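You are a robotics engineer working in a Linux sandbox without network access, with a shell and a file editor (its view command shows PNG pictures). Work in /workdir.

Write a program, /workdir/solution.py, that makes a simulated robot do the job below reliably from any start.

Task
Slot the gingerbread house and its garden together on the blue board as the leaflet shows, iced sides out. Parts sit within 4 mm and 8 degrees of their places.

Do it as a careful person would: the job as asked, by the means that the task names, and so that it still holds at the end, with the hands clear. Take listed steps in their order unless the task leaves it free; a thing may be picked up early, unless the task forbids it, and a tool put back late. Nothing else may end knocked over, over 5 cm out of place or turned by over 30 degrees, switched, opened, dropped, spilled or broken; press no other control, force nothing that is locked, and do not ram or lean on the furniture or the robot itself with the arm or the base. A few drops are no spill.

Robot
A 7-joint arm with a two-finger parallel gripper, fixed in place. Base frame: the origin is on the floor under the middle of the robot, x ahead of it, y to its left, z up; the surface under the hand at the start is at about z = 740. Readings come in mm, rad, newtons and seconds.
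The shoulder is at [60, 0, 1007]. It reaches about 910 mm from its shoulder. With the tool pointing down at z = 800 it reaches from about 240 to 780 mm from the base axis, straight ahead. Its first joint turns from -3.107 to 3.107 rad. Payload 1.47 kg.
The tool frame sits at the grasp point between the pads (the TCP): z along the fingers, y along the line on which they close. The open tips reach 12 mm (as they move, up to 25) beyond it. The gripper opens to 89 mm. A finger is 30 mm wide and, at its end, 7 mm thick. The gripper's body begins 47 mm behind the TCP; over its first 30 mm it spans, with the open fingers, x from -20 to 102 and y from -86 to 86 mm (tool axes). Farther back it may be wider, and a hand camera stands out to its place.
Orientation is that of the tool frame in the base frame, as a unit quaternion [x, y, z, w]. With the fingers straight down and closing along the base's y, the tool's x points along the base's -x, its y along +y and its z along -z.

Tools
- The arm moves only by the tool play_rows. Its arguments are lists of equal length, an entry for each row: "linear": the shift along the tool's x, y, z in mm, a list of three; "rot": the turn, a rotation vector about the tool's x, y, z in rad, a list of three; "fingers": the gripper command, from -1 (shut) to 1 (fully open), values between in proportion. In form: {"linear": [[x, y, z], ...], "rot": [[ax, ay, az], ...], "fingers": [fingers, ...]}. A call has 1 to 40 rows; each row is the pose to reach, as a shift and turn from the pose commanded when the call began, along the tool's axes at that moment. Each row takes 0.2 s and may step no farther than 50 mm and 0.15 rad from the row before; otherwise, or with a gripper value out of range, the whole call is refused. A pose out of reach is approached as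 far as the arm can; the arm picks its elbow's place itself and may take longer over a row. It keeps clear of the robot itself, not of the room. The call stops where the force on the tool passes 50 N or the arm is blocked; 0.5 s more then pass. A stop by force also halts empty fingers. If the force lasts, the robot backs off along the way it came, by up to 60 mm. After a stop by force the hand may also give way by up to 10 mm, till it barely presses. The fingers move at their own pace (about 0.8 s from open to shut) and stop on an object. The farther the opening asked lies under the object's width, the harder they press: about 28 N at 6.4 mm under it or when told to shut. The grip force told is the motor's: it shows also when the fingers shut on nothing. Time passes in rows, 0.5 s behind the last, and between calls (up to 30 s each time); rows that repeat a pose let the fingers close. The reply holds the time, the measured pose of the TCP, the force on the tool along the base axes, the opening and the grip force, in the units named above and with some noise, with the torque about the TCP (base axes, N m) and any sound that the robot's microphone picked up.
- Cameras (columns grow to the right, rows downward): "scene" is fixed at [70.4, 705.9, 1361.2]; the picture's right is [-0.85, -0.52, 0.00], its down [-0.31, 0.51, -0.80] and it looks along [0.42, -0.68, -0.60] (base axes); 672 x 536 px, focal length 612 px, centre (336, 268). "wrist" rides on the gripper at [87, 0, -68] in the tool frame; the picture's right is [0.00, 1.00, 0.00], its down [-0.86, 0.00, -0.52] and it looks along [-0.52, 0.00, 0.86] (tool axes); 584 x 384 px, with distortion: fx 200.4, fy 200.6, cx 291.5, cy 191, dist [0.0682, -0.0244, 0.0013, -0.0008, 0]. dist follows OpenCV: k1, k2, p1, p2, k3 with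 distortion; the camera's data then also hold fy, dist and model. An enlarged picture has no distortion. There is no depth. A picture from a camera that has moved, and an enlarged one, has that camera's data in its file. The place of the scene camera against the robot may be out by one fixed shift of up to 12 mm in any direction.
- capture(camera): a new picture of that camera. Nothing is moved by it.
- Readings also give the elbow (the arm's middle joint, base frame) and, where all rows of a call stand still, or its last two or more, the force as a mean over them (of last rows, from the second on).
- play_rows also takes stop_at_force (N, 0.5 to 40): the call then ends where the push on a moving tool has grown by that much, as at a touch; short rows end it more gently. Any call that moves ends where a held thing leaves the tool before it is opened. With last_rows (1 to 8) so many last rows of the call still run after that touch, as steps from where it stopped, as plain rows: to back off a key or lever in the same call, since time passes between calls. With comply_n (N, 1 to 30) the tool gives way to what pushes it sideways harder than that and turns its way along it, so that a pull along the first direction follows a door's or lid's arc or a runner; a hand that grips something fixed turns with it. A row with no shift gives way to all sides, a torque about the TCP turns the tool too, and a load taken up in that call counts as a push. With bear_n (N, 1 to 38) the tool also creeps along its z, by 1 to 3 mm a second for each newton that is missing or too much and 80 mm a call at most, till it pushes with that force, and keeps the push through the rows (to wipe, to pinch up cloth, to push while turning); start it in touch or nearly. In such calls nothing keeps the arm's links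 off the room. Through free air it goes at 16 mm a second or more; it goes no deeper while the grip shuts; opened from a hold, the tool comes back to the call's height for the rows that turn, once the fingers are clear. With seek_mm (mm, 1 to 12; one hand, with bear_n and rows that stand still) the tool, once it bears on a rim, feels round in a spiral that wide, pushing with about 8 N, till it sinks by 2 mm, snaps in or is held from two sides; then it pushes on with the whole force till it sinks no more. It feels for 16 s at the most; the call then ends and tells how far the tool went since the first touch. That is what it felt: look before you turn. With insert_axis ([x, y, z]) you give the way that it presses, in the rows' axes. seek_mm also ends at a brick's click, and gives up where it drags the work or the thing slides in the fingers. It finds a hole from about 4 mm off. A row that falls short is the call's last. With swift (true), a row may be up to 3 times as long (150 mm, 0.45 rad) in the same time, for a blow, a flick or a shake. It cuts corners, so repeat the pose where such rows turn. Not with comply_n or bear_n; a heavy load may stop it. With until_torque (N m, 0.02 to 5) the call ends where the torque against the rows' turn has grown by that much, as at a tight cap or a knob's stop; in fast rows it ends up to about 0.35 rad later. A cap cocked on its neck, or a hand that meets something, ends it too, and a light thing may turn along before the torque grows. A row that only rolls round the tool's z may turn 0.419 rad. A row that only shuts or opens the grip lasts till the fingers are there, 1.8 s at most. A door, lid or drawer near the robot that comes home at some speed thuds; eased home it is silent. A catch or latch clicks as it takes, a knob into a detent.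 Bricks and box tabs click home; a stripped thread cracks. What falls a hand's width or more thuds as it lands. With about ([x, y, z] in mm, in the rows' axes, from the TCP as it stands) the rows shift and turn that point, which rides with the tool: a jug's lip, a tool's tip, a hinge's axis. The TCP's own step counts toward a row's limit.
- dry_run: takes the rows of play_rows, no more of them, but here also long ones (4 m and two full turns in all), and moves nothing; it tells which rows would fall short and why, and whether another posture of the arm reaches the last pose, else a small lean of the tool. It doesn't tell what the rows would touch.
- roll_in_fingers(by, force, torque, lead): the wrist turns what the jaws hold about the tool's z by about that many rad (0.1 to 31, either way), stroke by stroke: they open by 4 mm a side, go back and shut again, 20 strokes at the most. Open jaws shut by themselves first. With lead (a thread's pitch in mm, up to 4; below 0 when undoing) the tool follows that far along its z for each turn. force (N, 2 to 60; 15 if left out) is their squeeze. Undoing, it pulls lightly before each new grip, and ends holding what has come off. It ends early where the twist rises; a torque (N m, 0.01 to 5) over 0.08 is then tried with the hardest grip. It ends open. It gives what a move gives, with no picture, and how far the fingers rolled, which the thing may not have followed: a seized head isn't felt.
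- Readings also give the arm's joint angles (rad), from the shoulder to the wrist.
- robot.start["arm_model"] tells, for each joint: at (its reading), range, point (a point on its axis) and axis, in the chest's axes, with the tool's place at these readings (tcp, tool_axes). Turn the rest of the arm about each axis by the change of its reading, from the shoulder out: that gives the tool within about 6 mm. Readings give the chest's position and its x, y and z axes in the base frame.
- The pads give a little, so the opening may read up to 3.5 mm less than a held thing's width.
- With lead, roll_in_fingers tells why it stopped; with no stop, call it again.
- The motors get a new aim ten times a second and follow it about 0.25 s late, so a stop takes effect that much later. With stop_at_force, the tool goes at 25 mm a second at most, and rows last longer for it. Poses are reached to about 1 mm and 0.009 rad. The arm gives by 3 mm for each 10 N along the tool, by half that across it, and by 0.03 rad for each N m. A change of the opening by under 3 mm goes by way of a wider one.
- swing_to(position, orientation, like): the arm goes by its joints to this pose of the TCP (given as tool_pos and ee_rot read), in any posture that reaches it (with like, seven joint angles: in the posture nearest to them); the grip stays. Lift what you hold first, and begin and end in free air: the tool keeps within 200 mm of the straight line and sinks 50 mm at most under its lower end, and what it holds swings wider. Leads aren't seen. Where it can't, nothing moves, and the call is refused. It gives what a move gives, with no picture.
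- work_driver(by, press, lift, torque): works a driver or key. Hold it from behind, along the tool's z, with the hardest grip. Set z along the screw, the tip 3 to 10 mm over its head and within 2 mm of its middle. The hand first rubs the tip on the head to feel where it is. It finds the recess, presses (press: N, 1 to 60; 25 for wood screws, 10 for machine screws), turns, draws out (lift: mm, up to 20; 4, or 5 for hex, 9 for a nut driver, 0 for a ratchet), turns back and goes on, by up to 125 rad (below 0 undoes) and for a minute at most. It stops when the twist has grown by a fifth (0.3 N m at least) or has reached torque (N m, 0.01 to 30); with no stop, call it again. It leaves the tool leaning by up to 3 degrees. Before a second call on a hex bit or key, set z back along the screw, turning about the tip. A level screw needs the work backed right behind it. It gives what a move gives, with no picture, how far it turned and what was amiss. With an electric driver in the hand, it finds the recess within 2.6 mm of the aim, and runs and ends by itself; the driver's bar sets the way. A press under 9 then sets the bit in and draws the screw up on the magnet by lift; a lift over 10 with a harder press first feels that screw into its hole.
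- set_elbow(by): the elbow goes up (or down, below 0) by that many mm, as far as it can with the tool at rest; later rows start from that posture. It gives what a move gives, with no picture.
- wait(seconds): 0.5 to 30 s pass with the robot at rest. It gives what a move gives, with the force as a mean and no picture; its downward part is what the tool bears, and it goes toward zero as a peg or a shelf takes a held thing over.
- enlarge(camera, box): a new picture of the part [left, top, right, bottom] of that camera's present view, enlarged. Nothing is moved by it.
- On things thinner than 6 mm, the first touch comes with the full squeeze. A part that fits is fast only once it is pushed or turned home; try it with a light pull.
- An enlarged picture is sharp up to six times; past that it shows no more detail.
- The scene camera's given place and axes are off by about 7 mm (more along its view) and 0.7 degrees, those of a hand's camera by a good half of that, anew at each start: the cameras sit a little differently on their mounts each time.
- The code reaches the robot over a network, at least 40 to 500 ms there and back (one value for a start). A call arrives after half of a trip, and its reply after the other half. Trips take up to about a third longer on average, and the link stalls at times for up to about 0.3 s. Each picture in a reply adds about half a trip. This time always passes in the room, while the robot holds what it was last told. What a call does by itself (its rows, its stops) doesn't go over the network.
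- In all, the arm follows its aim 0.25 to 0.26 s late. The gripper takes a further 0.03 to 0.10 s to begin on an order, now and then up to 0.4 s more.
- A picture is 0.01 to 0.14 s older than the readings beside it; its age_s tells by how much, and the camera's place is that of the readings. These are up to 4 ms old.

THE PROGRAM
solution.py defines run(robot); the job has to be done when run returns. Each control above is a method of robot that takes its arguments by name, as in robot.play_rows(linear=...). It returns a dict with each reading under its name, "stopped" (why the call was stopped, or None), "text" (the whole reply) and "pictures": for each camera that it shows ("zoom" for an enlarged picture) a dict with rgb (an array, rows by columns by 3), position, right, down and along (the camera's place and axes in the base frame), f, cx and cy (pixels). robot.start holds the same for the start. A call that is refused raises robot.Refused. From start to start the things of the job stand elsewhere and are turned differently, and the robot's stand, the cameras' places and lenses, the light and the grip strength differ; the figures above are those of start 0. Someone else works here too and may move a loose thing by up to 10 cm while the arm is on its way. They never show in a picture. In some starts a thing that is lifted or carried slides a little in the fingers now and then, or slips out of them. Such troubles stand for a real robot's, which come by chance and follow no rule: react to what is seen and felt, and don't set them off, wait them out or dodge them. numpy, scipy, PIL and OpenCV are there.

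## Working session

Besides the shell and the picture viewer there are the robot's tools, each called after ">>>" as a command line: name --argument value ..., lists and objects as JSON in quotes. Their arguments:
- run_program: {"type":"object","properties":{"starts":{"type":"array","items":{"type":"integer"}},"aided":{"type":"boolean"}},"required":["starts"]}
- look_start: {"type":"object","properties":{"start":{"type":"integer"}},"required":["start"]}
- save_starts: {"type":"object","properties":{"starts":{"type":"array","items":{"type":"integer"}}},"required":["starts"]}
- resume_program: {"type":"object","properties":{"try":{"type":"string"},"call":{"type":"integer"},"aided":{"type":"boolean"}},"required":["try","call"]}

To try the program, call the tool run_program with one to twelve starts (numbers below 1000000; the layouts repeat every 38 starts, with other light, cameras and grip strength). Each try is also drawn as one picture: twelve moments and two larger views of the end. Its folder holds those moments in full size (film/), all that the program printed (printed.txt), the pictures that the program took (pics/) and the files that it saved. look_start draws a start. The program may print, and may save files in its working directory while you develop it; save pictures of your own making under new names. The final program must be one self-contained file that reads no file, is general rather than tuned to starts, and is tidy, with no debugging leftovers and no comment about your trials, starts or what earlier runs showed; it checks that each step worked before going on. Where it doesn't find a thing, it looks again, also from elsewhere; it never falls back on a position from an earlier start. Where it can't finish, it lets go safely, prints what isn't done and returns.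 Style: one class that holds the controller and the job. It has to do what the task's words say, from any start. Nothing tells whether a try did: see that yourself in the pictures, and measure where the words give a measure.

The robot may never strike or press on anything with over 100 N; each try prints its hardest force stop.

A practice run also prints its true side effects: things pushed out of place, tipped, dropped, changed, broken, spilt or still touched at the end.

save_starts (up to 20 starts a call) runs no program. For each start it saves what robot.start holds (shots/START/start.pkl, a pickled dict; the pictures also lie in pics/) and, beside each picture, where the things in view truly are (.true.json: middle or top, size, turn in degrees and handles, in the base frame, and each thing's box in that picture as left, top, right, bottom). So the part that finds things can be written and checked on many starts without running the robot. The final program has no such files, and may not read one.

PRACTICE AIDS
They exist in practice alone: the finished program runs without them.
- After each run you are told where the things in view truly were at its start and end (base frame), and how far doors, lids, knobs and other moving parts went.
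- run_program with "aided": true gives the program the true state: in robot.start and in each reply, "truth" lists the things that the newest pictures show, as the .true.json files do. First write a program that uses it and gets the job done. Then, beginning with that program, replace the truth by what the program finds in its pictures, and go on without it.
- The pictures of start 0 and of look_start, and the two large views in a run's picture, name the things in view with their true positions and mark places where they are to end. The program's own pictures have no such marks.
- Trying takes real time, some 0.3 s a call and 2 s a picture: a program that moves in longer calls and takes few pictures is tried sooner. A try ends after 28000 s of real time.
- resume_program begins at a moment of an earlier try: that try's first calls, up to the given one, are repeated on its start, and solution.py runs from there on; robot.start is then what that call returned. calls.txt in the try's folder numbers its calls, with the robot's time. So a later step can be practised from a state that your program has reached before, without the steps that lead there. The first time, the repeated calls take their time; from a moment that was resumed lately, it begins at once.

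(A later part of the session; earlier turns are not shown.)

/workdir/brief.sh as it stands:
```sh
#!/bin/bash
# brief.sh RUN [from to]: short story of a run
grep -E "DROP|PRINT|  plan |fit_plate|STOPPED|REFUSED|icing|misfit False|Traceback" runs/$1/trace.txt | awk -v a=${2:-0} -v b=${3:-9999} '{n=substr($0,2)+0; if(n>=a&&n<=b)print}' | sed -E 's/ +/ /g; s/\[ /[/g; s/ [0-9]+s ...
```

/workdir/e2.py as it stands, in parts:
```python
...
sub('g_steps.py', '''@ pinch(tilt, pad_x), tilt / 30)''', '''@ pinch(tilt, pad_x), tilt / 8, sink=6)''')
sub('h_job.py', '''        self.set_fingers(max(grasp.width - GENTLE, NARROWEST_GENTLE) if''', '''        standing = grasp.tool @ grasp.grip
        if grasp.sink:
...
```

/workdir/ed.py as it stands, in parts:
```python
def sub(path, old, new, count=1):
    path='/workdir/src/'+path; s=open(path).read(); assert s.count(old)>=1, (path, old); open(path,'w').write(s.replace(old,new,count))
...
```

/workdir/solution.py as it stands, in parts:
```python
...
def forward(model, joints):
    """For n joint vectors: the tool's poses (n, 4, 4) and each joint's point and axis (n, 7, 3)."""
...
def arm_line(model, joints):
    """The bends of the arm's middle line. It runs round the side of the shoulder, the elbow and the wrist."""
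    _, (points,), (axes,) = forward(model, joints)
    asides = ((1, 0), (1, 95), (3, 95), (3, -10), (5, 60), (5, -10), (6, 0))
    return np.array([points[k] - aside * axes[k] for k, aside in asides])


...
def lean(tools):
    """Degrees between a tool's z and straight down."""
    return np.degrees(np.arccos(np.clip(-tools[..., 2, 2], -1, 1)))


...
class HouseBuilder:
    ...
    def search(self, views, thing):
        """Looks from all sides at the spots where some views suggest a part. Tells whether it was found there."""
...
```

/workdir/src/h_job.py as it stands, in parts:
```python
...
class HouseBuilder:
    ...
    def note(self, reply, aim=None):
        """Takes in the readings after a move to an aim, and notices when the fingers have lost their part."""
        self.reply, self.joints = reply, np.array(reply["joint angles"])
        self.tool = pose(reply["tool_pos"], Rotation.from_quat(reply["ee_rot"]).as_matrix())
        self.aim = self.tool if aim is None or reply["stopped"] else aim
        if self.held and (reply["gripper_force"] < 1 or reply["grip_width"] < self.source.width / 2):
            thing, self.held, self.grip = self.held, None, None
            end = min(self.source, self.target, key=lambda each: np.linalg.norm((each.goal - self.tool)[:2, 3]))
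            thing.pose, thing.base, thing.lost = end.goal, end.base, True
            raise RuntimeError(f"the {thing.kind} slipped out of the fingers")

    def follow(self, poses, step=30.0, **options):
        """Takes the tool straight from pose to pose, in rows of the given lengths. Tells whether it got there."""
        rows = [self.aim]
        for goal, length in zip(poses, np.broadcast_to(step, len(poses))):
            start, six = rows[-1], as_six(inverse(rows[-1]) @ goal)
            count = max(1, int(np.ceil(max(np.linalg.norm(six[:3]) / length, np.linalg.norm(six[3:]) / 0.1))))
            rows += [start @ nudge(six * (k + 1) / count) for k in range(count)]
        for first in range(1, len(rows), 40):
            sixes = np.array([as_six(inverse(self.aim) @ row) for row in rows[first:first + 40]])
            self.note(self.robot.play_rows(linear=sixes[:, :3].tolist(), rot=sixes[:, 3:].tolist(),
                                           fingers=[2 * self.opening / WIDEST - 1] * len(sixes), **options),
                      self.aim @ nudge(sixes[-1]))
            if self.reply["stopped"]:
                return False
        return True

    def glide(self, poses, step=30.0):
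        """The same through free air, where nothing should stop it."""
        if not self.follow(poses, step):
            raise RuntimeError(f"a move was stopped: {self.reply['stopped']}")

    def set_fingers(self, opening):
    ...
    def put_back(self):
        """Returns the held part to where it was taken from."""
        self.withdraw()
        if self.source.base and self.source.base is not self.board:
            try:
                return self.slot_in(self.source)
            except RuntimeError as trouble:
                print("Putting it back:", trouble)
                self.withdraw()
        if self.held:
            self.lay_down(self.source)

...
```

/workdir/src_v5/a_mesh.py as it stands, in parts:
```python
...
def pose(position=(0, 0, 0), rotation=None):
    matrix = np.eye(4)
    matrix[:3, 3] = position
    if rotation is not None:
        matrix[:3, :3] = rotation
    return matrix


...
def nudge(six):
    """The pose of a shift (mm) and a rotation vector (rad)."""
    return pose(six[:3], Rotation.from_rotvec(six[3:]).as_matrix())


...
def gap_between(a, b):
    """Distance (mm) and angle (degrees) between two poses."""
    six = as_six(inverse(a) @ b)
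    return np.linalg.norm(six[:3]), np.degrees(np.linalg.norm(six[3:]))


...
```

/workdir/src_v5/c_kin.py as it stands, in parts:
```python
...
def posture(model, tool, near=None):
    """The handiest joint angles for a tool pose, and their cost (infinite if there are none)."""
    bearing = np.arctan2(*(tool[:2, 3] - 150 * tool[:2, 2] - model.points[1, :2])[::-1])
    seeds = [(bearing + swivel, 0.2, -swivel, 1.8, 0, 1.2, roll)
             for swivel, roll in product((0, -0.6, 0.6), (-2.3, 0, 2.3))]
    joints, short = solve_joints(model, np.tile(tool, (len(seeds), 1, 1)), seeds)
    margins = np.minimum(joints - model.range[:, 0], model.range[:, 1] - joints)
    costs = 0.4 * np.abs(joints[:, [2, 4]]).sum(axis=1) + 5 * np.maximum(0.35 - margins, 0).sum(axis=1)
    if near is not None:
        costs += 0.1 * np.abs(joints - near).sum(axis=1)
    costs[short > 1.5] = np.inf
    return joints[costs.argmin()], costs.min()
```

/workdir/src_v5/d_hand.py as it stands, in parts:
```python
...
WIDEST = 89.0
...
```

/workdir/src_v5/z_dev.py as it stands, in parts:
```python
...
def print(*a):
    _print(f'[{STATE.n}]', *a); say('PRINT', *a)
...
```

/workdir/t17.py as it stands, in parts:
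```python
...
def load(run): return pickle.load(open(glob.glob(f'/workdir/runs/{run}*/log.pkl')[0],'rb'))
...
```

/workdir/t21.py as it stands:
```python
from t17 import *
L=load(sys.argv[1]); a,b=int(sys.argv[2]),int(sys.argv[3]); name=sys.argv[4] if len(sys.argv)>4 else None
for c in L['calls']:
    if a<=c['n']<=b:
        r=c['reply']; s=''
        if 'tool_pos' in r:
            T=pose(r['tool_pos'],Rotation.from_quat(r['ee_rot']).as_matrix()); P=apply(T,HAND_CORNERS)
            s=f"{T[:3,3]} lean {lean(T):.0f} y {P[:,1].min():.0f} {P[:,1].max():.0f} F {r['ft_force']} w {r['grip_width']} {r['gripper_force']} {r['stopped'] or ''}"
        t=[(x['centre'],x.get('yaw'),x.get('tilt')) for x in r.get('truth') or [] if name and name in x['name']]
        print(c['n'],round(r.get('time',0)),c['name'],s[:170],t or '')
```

```bash
cd /workdir; ./brief.sh 038_start81 100 800 | grep -v STOPPED; sed -n '/^\[31[0-9]/,/^\[34[0-9]/p' runs/038_start81/trace.txt | cut -c1-170 | sed -E 's/ +/ /g' | head -70
```

```text
[108] icing wall 0.115 3228 expected True
[111] icing gable 0.090 5173 expected True
[111] plan 0.2 to board w 7 open 21 back 0.0 at [-0. 0. 85.] lean 0 0
[120] PRINT Part 3: the gable slipped out of the fingers
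[148] fit_plate [570. 68. 768.95] sup 0.89 merit 500 truth-fit [0.4 0.5 -1.1]
[154] icing gable 0.072 6997 expected True
[154] plan 14.4 to wall rack w 71.0 open 73 back -14.0 at [0. -22. 29.] lean 29 45
[162] REFUSED swing_to it found no way there; nothing moved {'position': [525.6189209147981, 198.45743236814283, 949.9669078723895], 'like': [0.672386
[174] REFUSED swing_to it found no way there; nothing moved {'position': [464.0351806774209, 129.1510114892718, 951.5686709187452], 'like': [0.2492096
[180] icing gable 0.081 5189 expected True
[180] plan 2.6 to board w 7 open 21 back 0.0 at [5. 0. 89.] lean 21 20
[185] PRINT Part 3: the gable isn't where it was
[202] icing gable 0.078 5050 expected True
[202] plan 4.7 to board w 7 open 35 back 0.0 at [0. 0. 85.] lean 6 0
[226] icing gable 0.097 3876 expected True
[229] icing gable 0.083 5160 expected True
[229] plan 0.0 to board w 7 open 21 back 0.0 at [-0. -0. 85.] lean 0 0
[253] icing gable 0.118 2944 expected True
[256] icing door 0.161 613 expected True
[256] plan 4.4 to board w 30 open 38 back 0.0 at [-0. -23. 36.] lean 32 31
[280] icing door 0.185 471 expected True
[283] plan 0.0 to board w 7 open 21 back 0.0 at [-0. 0. 52.] lean 0 0
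[313] plan 3.0 to board w 21 open 33 back 0.0 at [0. 0. 36.] lean 1 35
[326] REFUSED swing_to it found no way there; nothing moved {'position': [370.1734451440684, -45.44622890154174, 971.8533787018849], 'like': [-1.00551
[379] PRINT Part 7: the roof wouldn't go in
[400] plan 3.1 to board w 21 open 33 back 0.0 at [0. -0. 35.] lean 1 35
[416] REFUSED swing_to it found no way there; nothing moved {'position': [370.6226829395458, -45.29799040137499, 971.9358039964588], 'like': [-1.00112
[469] PRINT Part 7: the roof wouldn't go in
[494] plan 3.1 to board w 21 open 33 back 0.0 at [0. -0. 36.] lean 1 35
[510] REFUSED swing_to it found no way there; nothing moved {'position': [370.4388466519939, -45.387643772072565, 971.9752418979244], 'like': [-1.0017
[563] PRINT Part 7: the roof wouldn't go in
[587] plan 3.1 to board w 21 open 33 back 0.0 at [0. -0. 35.] lean 1 35
[602] REFUSED swing_to it found no way there; nothing moved {'position': [370.3943535537331, -45.41344670951912, 971.9892409666398], 'like': [-1.00207
[655] PRINT Part 7: the roof wouldn't go in
[679] plan 3.1 to board w 21 open 33 back 0.0 at [0. 0. 36.] lean 1 35
[695] PRINT Part 7: the fingers didn't shut on the roof
[704] PRINT Part 7: the roof isn't where it was
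[736] fit_plate [708. 356. 762.95] sup 0.96 merit 480 truth-fit [-0.2 0.7 -0.4]
[742] plan 4.1 to board w 21 open 33 back 0.0 at [2. -1. 38.] lean 11 25
[777] plan 1.6 to board w 21 open 33 back 0.0 at [-0. 0. 36.] lean 0 35
[313 588s] fit roof moved [-0.88 1.15 -2.29] [-0.25 -0.61 -0.04] sup 0.96/0.97 truth-fit [ 0.2 0.8 -0.1]
[313 588s] plan_move roof
[313 588s] plan 3.0 to board w 21 open 33 back 0.0 at [ 0. 0. 36.] lean 1 35
[313 588s] pick roof
[321 604s] fit roof moved [-0.1 0.02 -0.07] [-0.04 0.2 -0. ] sup 0.95/0.95 truth-fit [ 0.2 0.7 -0. ]
[322 608s] follow {'stop_at_force': 5} True err [-0.08 0.27 1.23] F [0.4, -0.1, -0.4] w 33.1 0.0
[323 610s] play_rows STOPPED: stopped in row 5: the force on the tool changed by as much as was asked; the commanded pose now lies on the row's line, as far along
[323 610s] follow {'stop_at_force': 2} False err [-0.14 0.2 2.03] F [0.0, 0.1, 0.0] w 33.1 0.2
[324 611s] follow {} True err [ 0.2 -0.1 0.8] F [0.4, -1.2, 1.8] w 20.7 28.2
[325 615s] slot_in 
[326 618s] REFUSED swing_to it found no way there; nothing moved {'position': [370.1734451440684, -45.44622890154174, 971.8533787018849], 'like': [-1.005519890893
[327 625s] line_up board
[330 626s] slide -0.5 truth-fit [ 0.2 0.2 -0.7]
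[330 626s] fit board moved [ 0.12 0.49 -0.06] [-0.01 -0.01 0.02] sup 0.98/0.98 at [476. -43. 753.]
[330 626s] fit roof moved [-0.06 -0.1 -0.59] [0. 0.23 0.05] sup 0.95/0.94 truth-fit [-0.1 0.2 -0.2]
[330 626s] fit gable moved [ 0.16 0.34 -0.01] [-0.16 -0.05 -0.05] sup 0.96/0.88 truth-fit [ 1.1 -0.4 -0.5]
[330 626s] fit gable moved [-0.07 -0.47 -0.01] [-0. 0. 0.04] sup 0.98/0.96 truth-fit [ 0.3 0.3 -0.3]
[330 626s] fit mount moved [-0.18 0.2 -0.06] [-0.01 -0. -0.01] sup 0.00/0.00 
[331 629s] line_up board
[334 630s] slide 0.0 truth-fit [ 0.6 0.8 -0.8]
[334 630s] fit board moved [ 0.18 -0.35 -0.13] [-0.01 -0.01 0.02] sup 0.99/0.99 at [476. -43. 753.]
[334 630s] fit roof moved [ 0.08 -0.08 -0.08] [-0.05 0.02 -0.04] sup 0.99/0.98 truth-fit [ 0.5 0.9 -0.8]
[334 630s] fit gable moved [ 0.07 -0.09 0.01] [ 0.01 0.06 -0.06] sup 0.97/1.00 truth-fit [ 0.9 -0.3 -0.5]
[334 630s] fit gable moved [-0.14 0.13 0. ] [-0.07 0.02 0.02] sup 0.98/1.00 truth-fit [ 0.1 0.5 -0.3]
[334 630s] fit mount moved [-0.09 -0.02 -0.02] [ 0.01 -0. -0. ] sup 0.00/0.00 
[335 636s] follow {'stop_at_force': 5} True err [-0.85 0.19 20.73] F [0.7, 0.2, -0.6] w 20.7 27.7
[335 636s] line_up board
[338 637s] slide -0.1 truth-fit [ 0.1 0.3 -0.3]
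[338 637s] fit board moved [-0.04 -0.25 -0.03] [-0.01 -0.01 0. ] sup 0.99/0.97 at [476. -43. 753.]
[338 637s] fit roof moved [-0.01 -0.04 -0.1 ] [ 0.03 0.09 -0.01] sup 0.99/0.99 truth-fit [ 0.1 0.3 -0.3]
[338 637s] fit gable moved [ 0.02 -0.16 0.01] [ 0.04 0. -0.05] sup 1.00/1.00 truth-fit [ 0.9 -0.2 -0.5]
[338 637s] fit gable moved [0.02 0.26 0. ] [-0. -0.02 -0.01] sup 0.98/0.88 truth-fit [ 0.1 0.7 -0.3]
[338 637s] fit mount moved [-0.01 -0.08 -0.04] [ 0. 0.01 -0.01] sup 0.00/0.00 
[339 641s] line_up board
[342 642s] slide -0.0 truth-fit [-0.3 1. -0.5]
```

```bash
cd /workdir; python t21.py 038_start81 325 345 | grep -v enlarge | cut -c1-140; python - <<'E'
import pickle, numpy as np
np.set_printoptions(precision=2, suppress=True, linewidth=200)
L=pickle.load(open('/workdir/runs/038_start81/log.pkl','rb'))
for c in L['calls']:
    if c['n'] in (326,327,331,335): print(c['n'], c['name'], c['reply']['text'][:900].replace('\n',' | '), '\n', np.array(c['kw'].get('linear',[[0]]))[-1])
m=L['plans'][0]['model']; print(m['range'].T)
E
grep -h REFUSED runs/038_start81/trace.txt | cut -c1-600 | sed -n 3p; grep -c REFUSED runs/03[2-8]*/trace.txt | grep -v ':0'
```

```text
325 615 play_rows [630.8 368.1 951.5] lean 0 y 301 436 F [0.8, -1.0, -0.6] w 20.7 27.9  
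326 618 swing_to [ 497.4  156.  1178.4] lean 31 y -25 184 F [0.7, 0.3, -1.3] w 20.7 28.1  
327 625 play_rows [369.5 -45.3 972.4] lean 35 y -150 48 F [0.2, -1.2, 0.2] w 20.7 28.0  
328 626 wait [369.5 -45.3 972.4] lean 35 y -150 48 F [-0.2, -0.1, 0.0] w 20.7 28.4  
331 629 play_rows [373.3 -43.2 901.2] lean 35 y -146 50 F [0.4, -0.3, -1.2] w 20.7 27.8  
332 630 wait [373.5 -43.5 901.3] lean 35 y -146 50 F [-0.2, 0.2, -0.1] w 20.7 28.0  
335 636 play_rows [388.3 -39.8 876.1] lean 35 y -143 53 F [0.7, 0.2, -0.6] w 20.7 27.7  
336 637 wait [388.3 -39.8 876.2] lean 35 y -143 53 F [-0.8, -0.2, -0.7] w 20.7 27.9  
339 641 play_rows [372.4 -44.  901. ] lean 35 y -147 49 F [1.5, -0.2, -0.4] w 20.7 28.0  
340 642 wait [372.5 -43.8 900.8] lean 35 y -147 49 F [-0.3, 0.5, -0.3] w 20.7 27.5  
343 648 play_rows [388.5 -40.3 876.4] lean 35 y -145 52 F [0.5, 0.0, -0.3] w 20.7 27.8  
344 649 wait [388.4 -40.4 876.4] lean 35 y -145 52 F [-0.1, 0.7, 0.1] w 20.7 28.0  
326 swing_to time: 617.7 | tool_pos: [497.4, 156.0, 1178.4] | ee_rot: [-0.666, 0.698, 0.099, 0.245] | ft_force: [0.7, 0.3, -1.3] | torque: [-0.03, 0.03, -0.04] | grip_width: 20.7 | gripper_force: 28.1 | joint angles: [-0.201, -0.288, 0.269, 1.862, 0.56, 1.321, 1.609] | elbow: [27.7, 23.0, 1302.9] | chest position: [-0.2, 0.0, 1007.1] | chest axes: [[1.0, 0.0, 0.0], [0.0, 1.0, 0.0], [0.0, 0.0, 1.0]] 
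 [0]
327 play_rows time: 624.7 | tool_pos: [369.5, -45.3, 972.4] | ee_rot: [0.38, 0.874, 0.179, 0.243] | ft_force: [0.2, -1.2, 0.2] | torque: [0.01, 0.02, 0.01] | grip_width: 20.7 | gripper_force: 28.0 | joint angles: [-0.74, -1.098, 0.4, 2.939, 0.946, 0.951, 3.042] | elbow: [-103.1, 173.9, 1185.6] | joints allow a turn about the tool's z of: [0.0, -6.283] | chest position: [-0.1, 0.0, 1007.1] | chest axes: [[1.0, 0.0, 0.0], [0.0, 1.0, 0.0], [0.0, 0.0, 1.0]] 
 [275.52 143.85  57.89]
331 play_rows time: 629.4 | tool_pos: [373.3, -43.2, 901.2] | ee_rot: [0.379, 0.875, 0.176, 0.246] | ft_force: [0.4, -0.3, -1.2] | torque: [-0.02, 0.02, 0.0] | grip_width: 20.7 | gripper_force: 27.8 | joint angles: [-0.635, -0.908, 0.527, 3.051, 1.227, 0.663, 2.862] | elbow: [-87.7, 142.2, 1223.0] | out of reach, approached as far as the arm can: row 5 (row 5: the arm would meet the robot's body; short by 21.0 mm and 0.0 rad) | joints allow a turn about the tool's z of: [0.0, -2.269] | chest position: [-0.1, 0.0, 1007.1] | chest axes: [[1.0, 0.0, 0.0], [0.0, 1.0, 0.0], [0.0, 0.0, 1.0]] 
 [ 26.   -43.28  78.09]
335 play_rows time: 636.1 | tool_pos: [388.3, -39.8, 876.1] | ee_rot: [0.378, 0.875, 0.177, 0.245] | ft_force: [0.7, 0.2, -0.6] | torque: [0.0, -0.03, -0.01] | grip_width: 20.7 | gripper_force: 27.7 | joint angles: [-0.586, -0.686, 0.56, 3.005, 1.407, 0.489, 2.71] | elbow: [-49.1, 106.9, 1263.8] | joints allow a turn about the tool's z of: [0.349, -4.712] | chest position: [-0.1, 0.0, 1007.1] | chest axes: [[1.0, 0.0, 0.0], [0.0, 1.0, 0.0], [0.0, 0.0, 1.0]] 
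 [ 0.51  0.03 28.69]
[[-3.05 -2.02 -3.05 -0.05 -3.05 -1.66 -3.05]
 [ 3.05  2.06  3.05  3.16  3.05  3.11  3.05]]
[326   618s]       REFUSED swing_to it found no way there; nothing moved {'position': [370.1734451440684, -45.44622890154174, 971.8533787018849], 'like': [-1.005519890893809, -1.204745333700599, 0.5692873415551454, 2.909539322750349, 1.1262095253287834, 1.17150387650436, 2.907168259406967], 'orientation': [0.3785900121308794, 0.8755043328199761, 0.17881433163665753, 0.24122023283614658]} [-0.2  -0.29  0.27  1.86  0.56  1.32  1.61]
runs/032_start34/trace.txt:1
runs/032_start36/trace.txt:1
runs/033_start54/trace.txt:1
runs/033_start67/trace.txt:1
runs/033_start75/trace.txt:1
runs/034_start80/trace.txt:1
runs/034_start87/trace.txt:1
runs/035_start77/trace.txt:1
runs/038_start34/trace.txt:1
runs/038_start81/trace.txt:6
```

```bash
cd /workdir; cat > t37.py <<'E'
import glob,pickle,re
from solution import *
import builtins; print=builtins.print
np.set_printoptions(precision=2, suppress=True, linewidth=200)
rows=[]
def feat(model,j):
    T,(P,),(A,)=forward(model,j); T=T[0]
    b=arm_line(model,j); sh=model.points[1]
    return j[3], np.linalg.norm(P[5]-sh), np.linalg.norm((b[4:]-sh)[:,:2],axis=1).min(), np.linalg.norm((T[:3,3]-247*T[:3,2]-sh)), b[4:,2].min(), lean(T)
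for f in sorted(glob.glob('runs/03[0-9]_*/log.pkl')):
    L=pickle.load(open(f,'rb'))
    if not L.get('plans'): continue
    model=SimpleNamespace(**L['plans'][0]['model'])
    for c in L['calls']:
        r=c['reply']
        if 'joint angles' not in r: continue
        j=np.array(r['joint angles']); m=re.search(r'out of reach.*',r['text'])
        if m: print(f[5:-8],c['n'],np.array(feat(model,j)),m.group(0)[44:150])
        elif c['name']!='wait': rows.append((*feat(model,j),))
    for l in open(f[:-7]+'trace.txt'):
        m=re.search(r"REFUSED.*'like': (\[.*?\])",l)
        if m: j=np.array(eval(m.group(1))); print('  refused',f[5:-8],np.array(feat(model,j)),j)
R=np.unique(np.round(rows,1),axis=0); print(len(R)); print(R[np.argsort(R[:,3])][:25]); print(np.percentile(R,[0.1,0.5,1,3,97,99,99.5,99.9],axis=0))
E
python t37.py
```

```text
  refused 030_start20 [   2.09  432.35  358.43  476.41 1205.56   60.11] [-0.5  -0.12 -0.01  2.09 -1.19  0.45 -0.09]
  refused 030_start22 [   1.96  462.96  424.02  525.05 1126.78   51.81] [ 0.46  0.26 -1.08  1.96 -0.84  0.67  0.97]
  refused 031_start25 [   1.58  539.02  510.68  614.24 1101.44   16.93] [ 0.58  0.42 -0.13  1.58 -0.17  0.91 -2.38]
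  refused 031_start26 [   2.87  220.02  110.88  272.93 1094.22   13.89] [-0.27 -1.18  0.57  2.87  0.61  1.18  2.74]
  refused 031_start26 [   2.4   352.36  280.67  356.75 1090.23   53.85] [ 0.02 -0.23 -0.56  2.4   1.63  0.02 -0.59]
031_start28 391 [   0.48  648.36  608.89  717.73 1126.7     6.71] an: row 2 (row 2: the arm is stretched; short by 10.0 mm and 0.0 rad)
  refused 031_start28 [   2.95  195.5    90.11  266.29 1149.96   37.43] [-0.75 -1.24 -0.01  2.95 -0.02  0.78  0.01]
  refused 031_start28 [   2.95  195.52   84.96  266.31 1156.13   39.13] [-0.64 -1.27 -0.01  2.95 -0.02  0.78  0.01]
  refused 031_start28 [   2.75  254.59  165.86  305.14 1097.33    7.67] [-1.15 -0.84 -0.04  2.75  0.07  1.32  1.95]
  refused 031_start28 [   2.88  215.55  154.44  266.28 1067.16   40.  ] [-1.18 -0.87 -0.19  2.88  0.59  1.25 -1.88]
  refused 031_start28 [   2.85  226.88  174.48  295.35 1096.71   41.66] [-0.72 -0.7   0.6   2.85  0.53  0.23  2.75]
  refused 031_start29 [   0.83  633.91  589.08  707.71 1154.54    7.03] [ 0.04  0.78 -0.01  0.83 -0.    1.41 -1.5 ]
  refused 031_start29 [   2.32  374.52  357.34  416.64 1023.18   59.89] [ 0.77  0.25 -0.24  2.32  0.42 -0.48 -0.19]
  refused 032_start34 [   2.36  363.91  330.68  406.91 1063.09   56.14] [ 0.43 -0.1   0.07  2.36 -1.32  0.85 -1.12]
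  refused 032_start36 [   1.68  521.45  454.4   563.48 1221.54   70.8 ] [-0.23  0.19  0.06  1.68 -1.42  0.64  0.51]
  refused 033_start54 [   2.56  309.52  280.43  380.32 1084.73   31.  ] [ 0.58 -0.3  -0.55  2.56 -0.43  0.32 -2.81]
  refused 033_start67 [   0.83  633.9   589.24  707.79 1153.88    7.01] [ 0.04  0.78 -0.    0.83 -0.01  1.41  1.64]
  refused 033_start75 [   2.32  374.49  337.84  450.23 1109.84   23.08] [-0.05 -0.13 -0.01  2.32  0.05  0.55 -0.1 ]
034_start76 324 [  2.73 261.32 252.95 310.16 934.13  40.01] an: row 17 (row 17: joint 1, 7 at its end (1 is at the shoulder); short by 3.0 mm and 0.017 rad)
  refused 034_start80 [   2.59  300.24  257.86  370.03 1094.52   24.07] [ 0.58 -0.48 -0.64  2.59 -0.49  0.56 -2.84]
  refused 034_start87 [  2.58 303.89 293.91 376.53 967.7    5.06] [-1.54 -0.14  1.08  2.58  0.16  0.72  2.07]
  refused 035_start77 [   2.19  407.03  347.9   340.48 1084.29   31.31] [ 0.89 -0.09 -0.54  2.19  2.6  -0.6  -2.26]
  refused 038_start34 [   2.24  395.    314.01  363.35 1094.24   35.04] [ 2.04 -1.09 -1.23  2.24  1.56 -1.36 -2.31]
038_start81 331 [   3.05  165.76  104.17  211.61 1023.56   35.27] an: row 5 (row 5: the arm would meet the robot's body; short by 21.0 mm and 0.0 rad)
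038_start81 421 [   3.05  165.76  103.97  211.88 1023.61   35.29] an: row 5 (row 5: the arm would meet the robot's body; short by 23.0 mm and 0.0 rad)
038_start81 515 [   3.04  167.84  103.28  213.34 1028.6    35.32] an: row 4 (row 4: the arm would meet the robot's body; short by 6.0 mm and 0.0 rad)
038_start81 607 [   3.05  165.76  103.88  211.24 1023.52   35.63] an: row 5 (row 5: the arm would meet the robot's body; short by 23.0 mm and 0.0 rad)
  refused 038_start81 [   2.22  399.44  346.08  368.85 1056.09   44.9 ] [ 0.67  0.11  0.1   2.22  1.87 -0.53 -1.35]
  refused 038_start81 [   2.5   325.57  280.45  398.29 1093.39   18.77] [ 0.25 -0.31 -0.    2.5   0.27  0.69  2.69]
  refused 038_start81 [   2.91  207.84  103.92  252.48 1094.62   34.95] [-1.01 -1.2   0.57  2.91  1.13  1.17  2.91]
  refused 038_start81 [   2.91  207.81  104.13  252.54 1094.61   35.01] [-1.   -1.2   0.57  2.91  1.13  1.17  2.91]
  refused 038_start81 [   2.91  207.67  103.91  252.39 1094.64   35.01] [-1.   -1.2   0.57  2.91  1.13  1.17  2.91]
  refused 038_start81 [   2.91  207.63  103.85  252.34 1094.66   35.01] [-1.   -1.2   0.57  2.91  1.13  1.17  2.91]
038_start91 154 [  2.75 255.25 207.75 293.66 940.4   25.05] an: row 4 (row 4: the arm can't take that pose from this posture; short by 5.0 mm and 0.0 rad)
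12969
[[   3.2  134.1  110.7  203.4 1001.6   19.4]
 [   3.2  135.   111.4  204.2 1001.8   19.3]
 [   3.1  142.3   99.7  206.5 1024.7   18.1]
 [   3.1  160.1  101.8  208.8 1022.3   35.7]
 [   3.1  140.2  115.2  209.3 1003.7   18.5]
 [   3.1  145.8  102.2  209.5 1026.2   19.2]
 [   3.1  162.8  102.9  209.8 1021.9   35.6]
 [   3.1  162.2  103.1  210.2 1022.6   35.6]
 [   3.1  162.8  103.2  210.7 1022.7   35.2]
 [   3.1  163.1  104.2  211.1 1020.8   35.1]
 [   3.1  163.1  104.1  211.6 1022.9   35.5]
 [   3.   176.2  118.7  211.7  999.    35.8]
 [   3.1  164.9  104.   211.8 1023.7   35.2]
 [   3.1  164.9  104.7  211.9 1023.1   35.6]
 [   3.1  165.8  104.4  212.1 1023.4   35.4]
 [   3.1  163.7  104.6  212.2 1023.6   35.5]
 [   3.1  165.2  102.3  212.4 1027.8   35.3]
 [   3.1  157.6  124.3  212.6  900.6   32. ]
 [   3.1  165.2  105.3  212.6 1022.1   35.1]
 [   3.1  165.8  104.6  212.7 1023.8   35.3]
 [   3.1  165.2  105.8  212.8 1021.8   35.1]
 [   3.1  165.2  105.6  213.  1022.3   35.2]
 [   3.   177.6  119.6  213.2  999.8   35.5]
 [   3.   177.6  119.9  213.2  998.5   35.2]
 [   3.   177.3  119.6  213.2 1000.3   35.6]]
[[   0.7   160.02   88.29  211.9   859.      0.  ]
 [   0.8   181.08  108.68  228.27  881.38    0.  ]
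 [   0.8   195.5   142.77  256.54  887.2     0.1 ]
 [   0.8   239.4   189.    295.3   914.8     0.1 ]
 [   2.8   632.8   617.    703.3  1181.8    45.3 ]
 [   3.    635.    628.8   707.7  1198.16   54.39]
 [   3.    636.7   630.6   709.3  1214.06   59.72]
 [   3.1   643.    635.5   714.1  1280.51   62.44]]
```

```bash
cd /workdir; cat > e3.py <<'E'
from ed import *
sub('c_kin.py', '''    if near is not None:
''', '''    costs += 25 * np.maximum(joints[:, 3] - 2.8, 0)     # folded so tightly, the wrist comes near the robot's body
    if near is not None:
''')
sub('h_job.py', '''        self.aim = self.tool if aim is None or reply["stopped"] else aim
''', '''        self.aim = self.tool if aim is None or reply["stopped"] or "out of reach" in reply["text"] else aim
''')
sub('h_job.py', '''            self.note(self.robot.play_rows(linear=sixes[:, :3].tolist(), rot=sixes[:, 3:].tolist(),
                                           fingers=[2 * self.opening / WIDEST - 1] * len(sixes), **options),
                      self.aim @ nudge(sixes[-1]))
            if self.reply["stopped"]:
                return False
''', '''            end = self.aim @ nudge(sixes[-1])
            self.note(self.robot.play_rows(linear=sixes[:, :3].tolist(), rot=sixes[:, 3:].tolist(),
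                                           fingers=[2 * self.opening / WIDEST - 1] * len(sixes), **options), end)
            if self.reply["stopped"] or gap_between(self.aim, end)[0] > 15:
                return False
''')
sub('h_job.py', '''            raise RuntimeError(f"a move was stopped: {self.reply['stopped']}")
''', '''            raise RuntimeError(f"a move fell short: {self.reply['stopped'] or 'out of reach'}")
''')
sub('h_job.py', '''        """Returns the held part to where it was taken from."""
''', '''        """Returns the held part to where it was taken from, to be gripped in another way next time."""
        self.held.failed_grips.append(self.source.grasp.grip)
''')
E
python e3.py; sed -n '/^\[34[0-9]/,/^\[382/p' runs/038_start91/trace.txt | cut -c1-190 | sed -E 's/ +/ /g' | grep -v "fit mount" | tail -48
```

```text
[419 828s] do_step 12
[419 828s] inspect fence
[419 828s] examine fence
[422 834s] fit garden rack moved [-0.09 0.68 -0.04] [-0.01 0. -0.02] sup 0.97/0.97 at [ 544. -336. 751.]
[422 834s] fit fence moved [ 0.01 0.41 -1.15] [ 0.4 -0.24 -0.45] sup 0.99/0.99 truth-fit [-0.6 0.2 0.3]
[422 834s] icing fence 0.224 1058 expected True
[422 834s] plan_move fence
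[422 834s] plan 0.0 to board w 7 open 21 back 0.0 at [-0. 0. 41.] lean 0 0
[422 834s] pick fence
[424 840s] follow {} True err [-0.23 -0.62 -0.4 ] F [0.0, -0.3, 0.5] w 21.5 0.0
[427 843s] fit fence moved [-0.08 -0.33 0.25] [-0.17 0.07 0.15] sup 0.97/0.96 truth-fit [-0.4 0.2 0.1]
[428 848s] follow {'stop_at_force': 5} True err [ 0.55 -0.36 0.13] F [0.4, 0.6, 0.6] w 21.5 0.1
[429 849s] follow {} True err [ 0.55 -0.36 0.23] F [-0.1, -0.3, 0.8] w 7.1 24.7
[430 852s] slot_in 
[431 855s] line_up board
[434 856s] slide -0.4 truth-fit [-0.3 0.4 -0.8]
[434 856s] fit board moved [-0.47 -0.46 -0.02] [-0.01 0.01 -0.04] sup 0.95/0.93 at [497. -57. 752.]
[434 856s] fit fence moved [-0.08 -0.07 -0.23] [-0.03 -0.09 0.07] sup 0.93/0.92 truth-fit [-0.2 0.3 -0.6]
[435 860s] line_up board
[438 861s] slide 0.4 truth-fit [-0.5 0.7 0.1]
[438 861s] fit board moved [-0.01 0.38 -0.04] [-0. 0. 0.03] sup 0.96/0.95 at [498. -57. 752.]
[438 861s] fit fence moved [-0.18 0.15 0.18] [ 0.04 0.1 -0.1 ] sup 1.00/1.00 truth-fit [-0.6 0.6 -0. ]
[439 868s] follow {'stop_at_force': 10} True err [-0.16 -0.22 1.09] F [0.2, -1.4, 0.1] w 7.1 25.0
[439 868s] let_go 
[440 869s] follow {} True err [-0.36 0.28 0.89] F [-0.4, 0.7, -0.3] w 21.0 0.1
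[441 872s] sits 12 fence
[446 878s] slide -0.6 truth-fit [-0.6 -0.5 0.2]
[446 878s] fit board moved [ 0.33 0.17 -0.07] [ 0.01 -0.01 0. ] sup 0.96/0.93 at [498. -57. 752.]
[446 878s] fit fence moved [-0.08 0.02 0.2 ] [ 0.15 0.02 -0. ] sup 0.98/0.95 truth-fit [-0.5 -0.6 0. ]
[446 878s] icing fence 0.364 590 expected True
[446 878s] misfit True [0.77 0.47]
[446 878s] review 
[452 890s] fit board moved [ 0.1 -0.36 0.22] [-0. 0. -0.08] sup 0.96/0.96 at [497. -57. 752.]
[452 890s] fit wall moved [ 2.07 1.11 -0.82] [0.49 0.58 0.52] sup 1.00/0.20 truth-fit [1. 0.1 0.8]
[452 890s] fit wall moved [-0.27 -0.44 0.22] [-0.55 -0.06 -0.1 ] sup 0.96/0.87 truth-fit [-0.7 -1.1 -0.3]
[452 890s] fit gable moved [-0.26 -0.41 -0.23] [-0.59 0.24 -0.45] sup 0.80/0.53 truth-fit [-1.2 -0.1 0.3]
[452 890s] fit gable moved [-0.53 0.35 -1.23] [ 0.08 -0.07 0.42] sup 0.60/0.00 truth-fit [0.1 0.5 0.9]
[452 890s] fit door moved [ 0.23 -0.68 0.07] [-0.4 0.49 -1.95] sup 0.95/0.95 truth-fit [ 0.3 0.4 -0.1]
[452 890s] fit ridge moved [ 0.3 -0.09 -0.63] [ 0.3 0.37 -0.43] sup 0.94/1.00 truth-fit [-0.8 -0.4 0.9]
[452 890s] fit roof moved [-0.46 0.14 0.05] [-0.09 -0.19 0.07] sup 0.88/1.00 truth-fit [-1. 0.4 0.6]
[452 890s] fit roof moved [-0.27 -0.07 0.72] [ 0.88 -0.53 0.22] sup 0.92/0.88 truth-fit [-0.9 -0.5 0.4]
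[452 890s] fit short tree moved [-0.38 1.01 0.17] [0.15 0.9 0.72] sup 0.95/0.40 truth-fit [-0.1 -0.2 0.4]
[452 890s] fit tall tree moved [-0.45 -0.06 0.14] [ 0.07 -0.12 -1.35] sup 0.98/1.00 truth-fit [-0.7 -0.2 0.2]
[452 890s] fit lollipop moved [-0.6 0.4 0.69] [ 0.89 2.59 -0.15] sup 0.85/0.84 truth-fit [-0.1 0.1 -0.4]
[452 890s] fit lollipop moved [ 0.46 0.06 -0.07] [ 0.3 -3.43 0.01] sup 0.89/0.87 truth-fit [-0.5 0.5 0.2]
[452 890s] fit fence moved [ 0.58 -0.1 -0.39] [-0.64 -0.12 -0.56] sup 0.95/0.88 truth-fit [-0.6 -0. 0.4]
[452 890s] PRINT The house and its garden stand.
[452 890s] cpu 93.428287595
```

```bash
cd /workdir; cat > seg.sh <<'E'
#!/bin/bash
awk -v a=$2 -v b=$3 '{s=$0; sub(/^\[ */,"",s); n=s+0; if(n>=a&&n<=b)print}' runs/$1/trace.txt | grep -v "fit mount" | sed -E 's/ +/ /g; s/\[ /[/g; s/ [0-9]+s\]/]/; s/stopped in row [0-9]+: //; s/; the commanded pose.*\|/ |/; s/the force on the tool changed by as much as was asked/touch/' | cut -c1-140
E
chmod +x seg.sh; ./seg.sh 038_start91 348 382;  python t21.py 038_start91 364 372 lollipop | cut -c1-220
```

```text
[353] fit lollipop moved [0.03 0.6 0.4 ] [-3.06 0.42 10.43] sup 0.79/0.72 truth-fit [-0.9 0. -0. ]
[353] plan_move lollipop
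[353] plan 4.6 to board w 22.8 open 33 back 0.0 at [-20. -0. 5.] lean 32 48
[353] pick lollipop
[358] fit lollipop moved [-0.03 0.07 0.01] [-0.01 0.02 -0.26] sup 0.83/0.96 truth-fit [-0.9 0. -0.1]
[359] follow {'stop_at_force': 5} True err [-0.54 0.38 -0.29] F [-0.2, -0.5, 0.6] w 33.3 0.0
[360] follow {} True err [-0.44 0.18 -0.09] F [0.5, 0.5, 0.3] w 22.7 25.2
[361] slot_in 
[362] line_up board
[365] slide 0.2 truth-fit [-0.1 -0.5 -0.3]
[365] fit board moved [-0.52 -0.01 0.1 ] [-0.01 0. 0.01] sup 0.96/0.96 at [498. -57. 752.]
[365] fit lollipop moved [0.38 -0.15 0.02] [-0.16 0.46 -0.16] sup 0.77/0.67 truth-fit [-0.4 -0.5 -0.3]
[366] line_up board
[369] slide 0.2 truth-fit [-0.4 -0.8 -0.4]
[369] fit board moved [-0.4 0.51 0.13] [-0. 0. 0.01] sup 0.96/0.95 at [498. -57. 753.]
[369] fit lollipop moved [0.68 -0.07 0.22] [0.01 0.02 -0.09] sup 0.88/0.84 truth-fit [-0.8 -1.3 -0.6]
[370] follow {'stop_at_force': 4} True err [0.12 0.01 0.47] F [-1.7, 2.7, 0.8] w 22.7 24.9
[370] let_go 
[372] sits 11 lollipop
[377] slide -1.6 truth-fit [-1.7 -0.3 1.1]
[377] fit board moved [0.81 -0.49 -0.08] [0. 0. -0.02] sup 0.95/0.94 at [498. -58. 752.]
[377] fit lollipop moved [-0.56 1.84 1.1 ] [-6.72 2.63 0.54] sup 0.81/0.73 truth-fit [-1.4 1.4 -0.2]
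[381] slide -1.1 truth-fit [-1. 0.4 0.6]
[381] fit board moved [0.1 0.12 -0.07] [0.01 0. -0. ] sup 0.97/0.97 at [498. -58. 752.]
[381] fit lollipop moved [0.12 0.23 0.68] [-3.84 1.71 0.64] sup 0.85/0.91 truth-fit [-1.6 1.5 -0.3]
[381] misfit False [0.82 8.92]
[381] !! do_step RuntimeError("the lollipop doesn't sit in its place")
[381] PRINT Part 12: the lollipop doesn't sit in its place
[381] do_step 11
[381] sits 11 lollipop
364 0 enlarge  [([429.0, -55.0, 954.0], 141.0, 1), ([437.0, 15.0, 786.0], 54.0, 5)]
365 0 enlarge  [([429.0, -56.0, 954.0], 141.0, 1), ([437.0, 15.0, 786.0], 54.0, 5)]
366 725 play_rows [415.9 -70.6 842.8] lean 50 y -313 -34 F [1.4, -0.3, 0.3] w 22.7 24.5  [([428.0, -54.0, 815.0], 141.0, 0), ([437.0, 15.0, 786.0], 54.0, 5)]
367 726 wait [415.9 -70.4 843.1] lean 50 y -313 -33 F [-0.6, 0.0, 0.2] w 22.7 24.6  [([428.0, -54.0, 815.0], 141.0, 0), ([437.0, 15.0, 786.0], 54.0, 5)]
368 0 enlarge  [([428.0, -54.0, 815.0], 141.0, 0), ([437.0, 15.0, 786.0], 54.0, 5)]
369 0 enlarge  [([428.0, -54.0, 815.0], 141.0, 0), ([437.0, 15.0, 786.0], 54.0, 5)]
370 733 play_rows [417.2 -71.7 813.4] lean 50 y -315 -35 F [-1.7, 2.7, 0.8] w 22.7 24.9  [([429.0, -55.0, 786.0], 142.0, 0), ([437.0, 15.0, 786.0], 54.0, 5)]
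371 734 play_rows [417.4 -72.6 813.3] lean 50 y -316 -36 F [1.1, -0.5, -0.6] w 33.1 0.1  [([427.0, -53.0, 786.0], 142.0, 5), ([437.0, 15.0, 786.0], 54.0, 5)]
372 737 play_rows [416.9 -71.8 966.5] lean 50 y -315 -35 F [1.1, -0.6, 0.6] w 33.1 0.1  [([427.0, -53.0, 786.0], 142.0, 5), ([437.0, 15.0, 786.0], 54.0, 5)]
```

```bash
cd /workdir; ./seg.sh 038_start81 945 1012 | grep -v -E "fit board|slide|follow \{\}" | head -60; python t21.py 038_start81 953 955 lollipop | cut -c1-220
```

```text
[945] line_up board
[948] fit lollipop moved [-0.33 0.18 -0.15] [-0.18 0.75 0.3 ] sup 0.80/0.67 truth-fit [0.7 0.9 -0.2]
[949] line_up board
[952] fit lollipop moved [0.14 -0.17 0.02] [0.02 0.18 -0.3 ] sup 0.88/0.88 truth-fit [0.9 0.1 -0.3]
[953] follow {'stop_at_force': 4} True err [0.03 -0.16 0.59] F [-0.1, -0.2, -0.2] w 22.8 27.5
[953] let_go 
[955] sits 11 lollipop
[960] fit lollipop moved [0.37 -0.25 0.14] [0.14 -2.12 -0.61] sup 0.39/0.20 truth-fit [2.4 -3.2 -5.1]
[964] fit lollipop moved [0.09 0.16 -0.22] [1.01 -1.19 -0.31] sup 0.39/0.17 truth-fit [2.9 -3.1 -5. ]
[964] misfit False [4.77 2.33]
[964] !! do_step RuntimeError("the lollipop doesn't sit in its place")
[964] PRINT Part 12: the lollipop doesn't sit in its place
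[964] track_down lollipop
[964] examine lollipop
[970] fit lollipop moved [-4.69 -2.71 -5.06] [0.16 -0.39 4.36] sup 0.95/0.99 truth-fit [0.5 1.3 0.2]
[970] do_step 11
[970] sits 11 lollipop
[974] fit lollipop moved [0.16 0.06 0.15] [0.26 -2.3 -1.03] sup 0.39/0.21 truth-fit [2.4 -3.1 -4.9]
[978] fit lollipop moved [0.34 -0. 0.11] [0.34 -2.26 -1.35] sup 0.38/0.14 truth-fit [2.4 -3.3 -4.9]
[978] misfit False [4.77 2.8 ]
[978] inspect lollipop
[978] track_down lollipop
[978] examine lollipop
[984] fit lollipop moved [-4.51 -2.67 -4.83] [0.55 -0.04 4.44] sup 0.93/1.00 truth-fit [0.2 1.1 0.2]
[984] examine lollipop
[990] fit lollipop moved [0.11 0.06 0.14] [0.27 -0.18 1.16] sup 0.93/0.99 truth-fit [0.3 1. 0. ]
[990] plan_move lollipop
[990] plan 1.1 to board w 22.8 open 33 back 0.0 at [-2. -0. 21.] lean 24 21
[990] pick lollipop
[995] fit lollipop moved [0.31 0.09 0.07] [1.15 -3.18 0.31] sup 0.89/0.88 truth-fit [0.9 -0.6 -0.2]
[996] follow {'stop_at_force': 5} True err [-0.16 0.03 -1.09] F [-0.3, -0.1, -0.9] w 32.7 0.0
[998] slot_in 
[999] line_up board
[1002] fit lollipop moved [0.33 0.05 0.01] [0.21 -1.29 -0.01] sup 0.87/0.87 truth-fit [0.1 0.1 -0.3]
[1003] line_up board
[1006] fit lollipop moved [-0.11 0.06 -0.14] [-0.16 -0.54 0.06] sup 0.86/0.96 truth-fit [0.2 -0.1 -0.6]
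[1007] play_rows STOPPED: touch | [497.4, -105.8, 828.6] [-0.4, 0.0, 0.9] 22.8
[1007] follow {'stop_at_force': 4} False err [-0.2 -0.61 0.2 ] F [-0.4, 0.0, 0.9] w 22.8 27.6
[1007] let_go 
[1009] sits 11 lollipop
953 1710 play_rows [ 497.  -129.6  814.5] lean 50 y -380 -100 F [-0.1, -0.2, -0.2] w 22.8 27.5  [([428.0, -124.0, 786.0], 177.0, 0), ([498.0, -108.0, 786.0], 179.0, 1)]
954 1712 play_rows [ 497.  -129.6  814.5] lean 50 y -380 -100 F [-0.5, -0.6, -0.3] w 33.1 0.0  [([428.0, -124.0, 786.0], 177.0, 0), ([499.0, -110.0, 786.0], 179.0, 5)]
955 1714 play_rows [ 497.7 -129.   967.9] lean 50 y -379 -100 F [0.0, -0.2, 0.0] w 33.1 0.0  [([428.0, -124.0, 786.0], 177.0, 0), ([499.0, -110.0, 786.0], 179.0, 5)]
```

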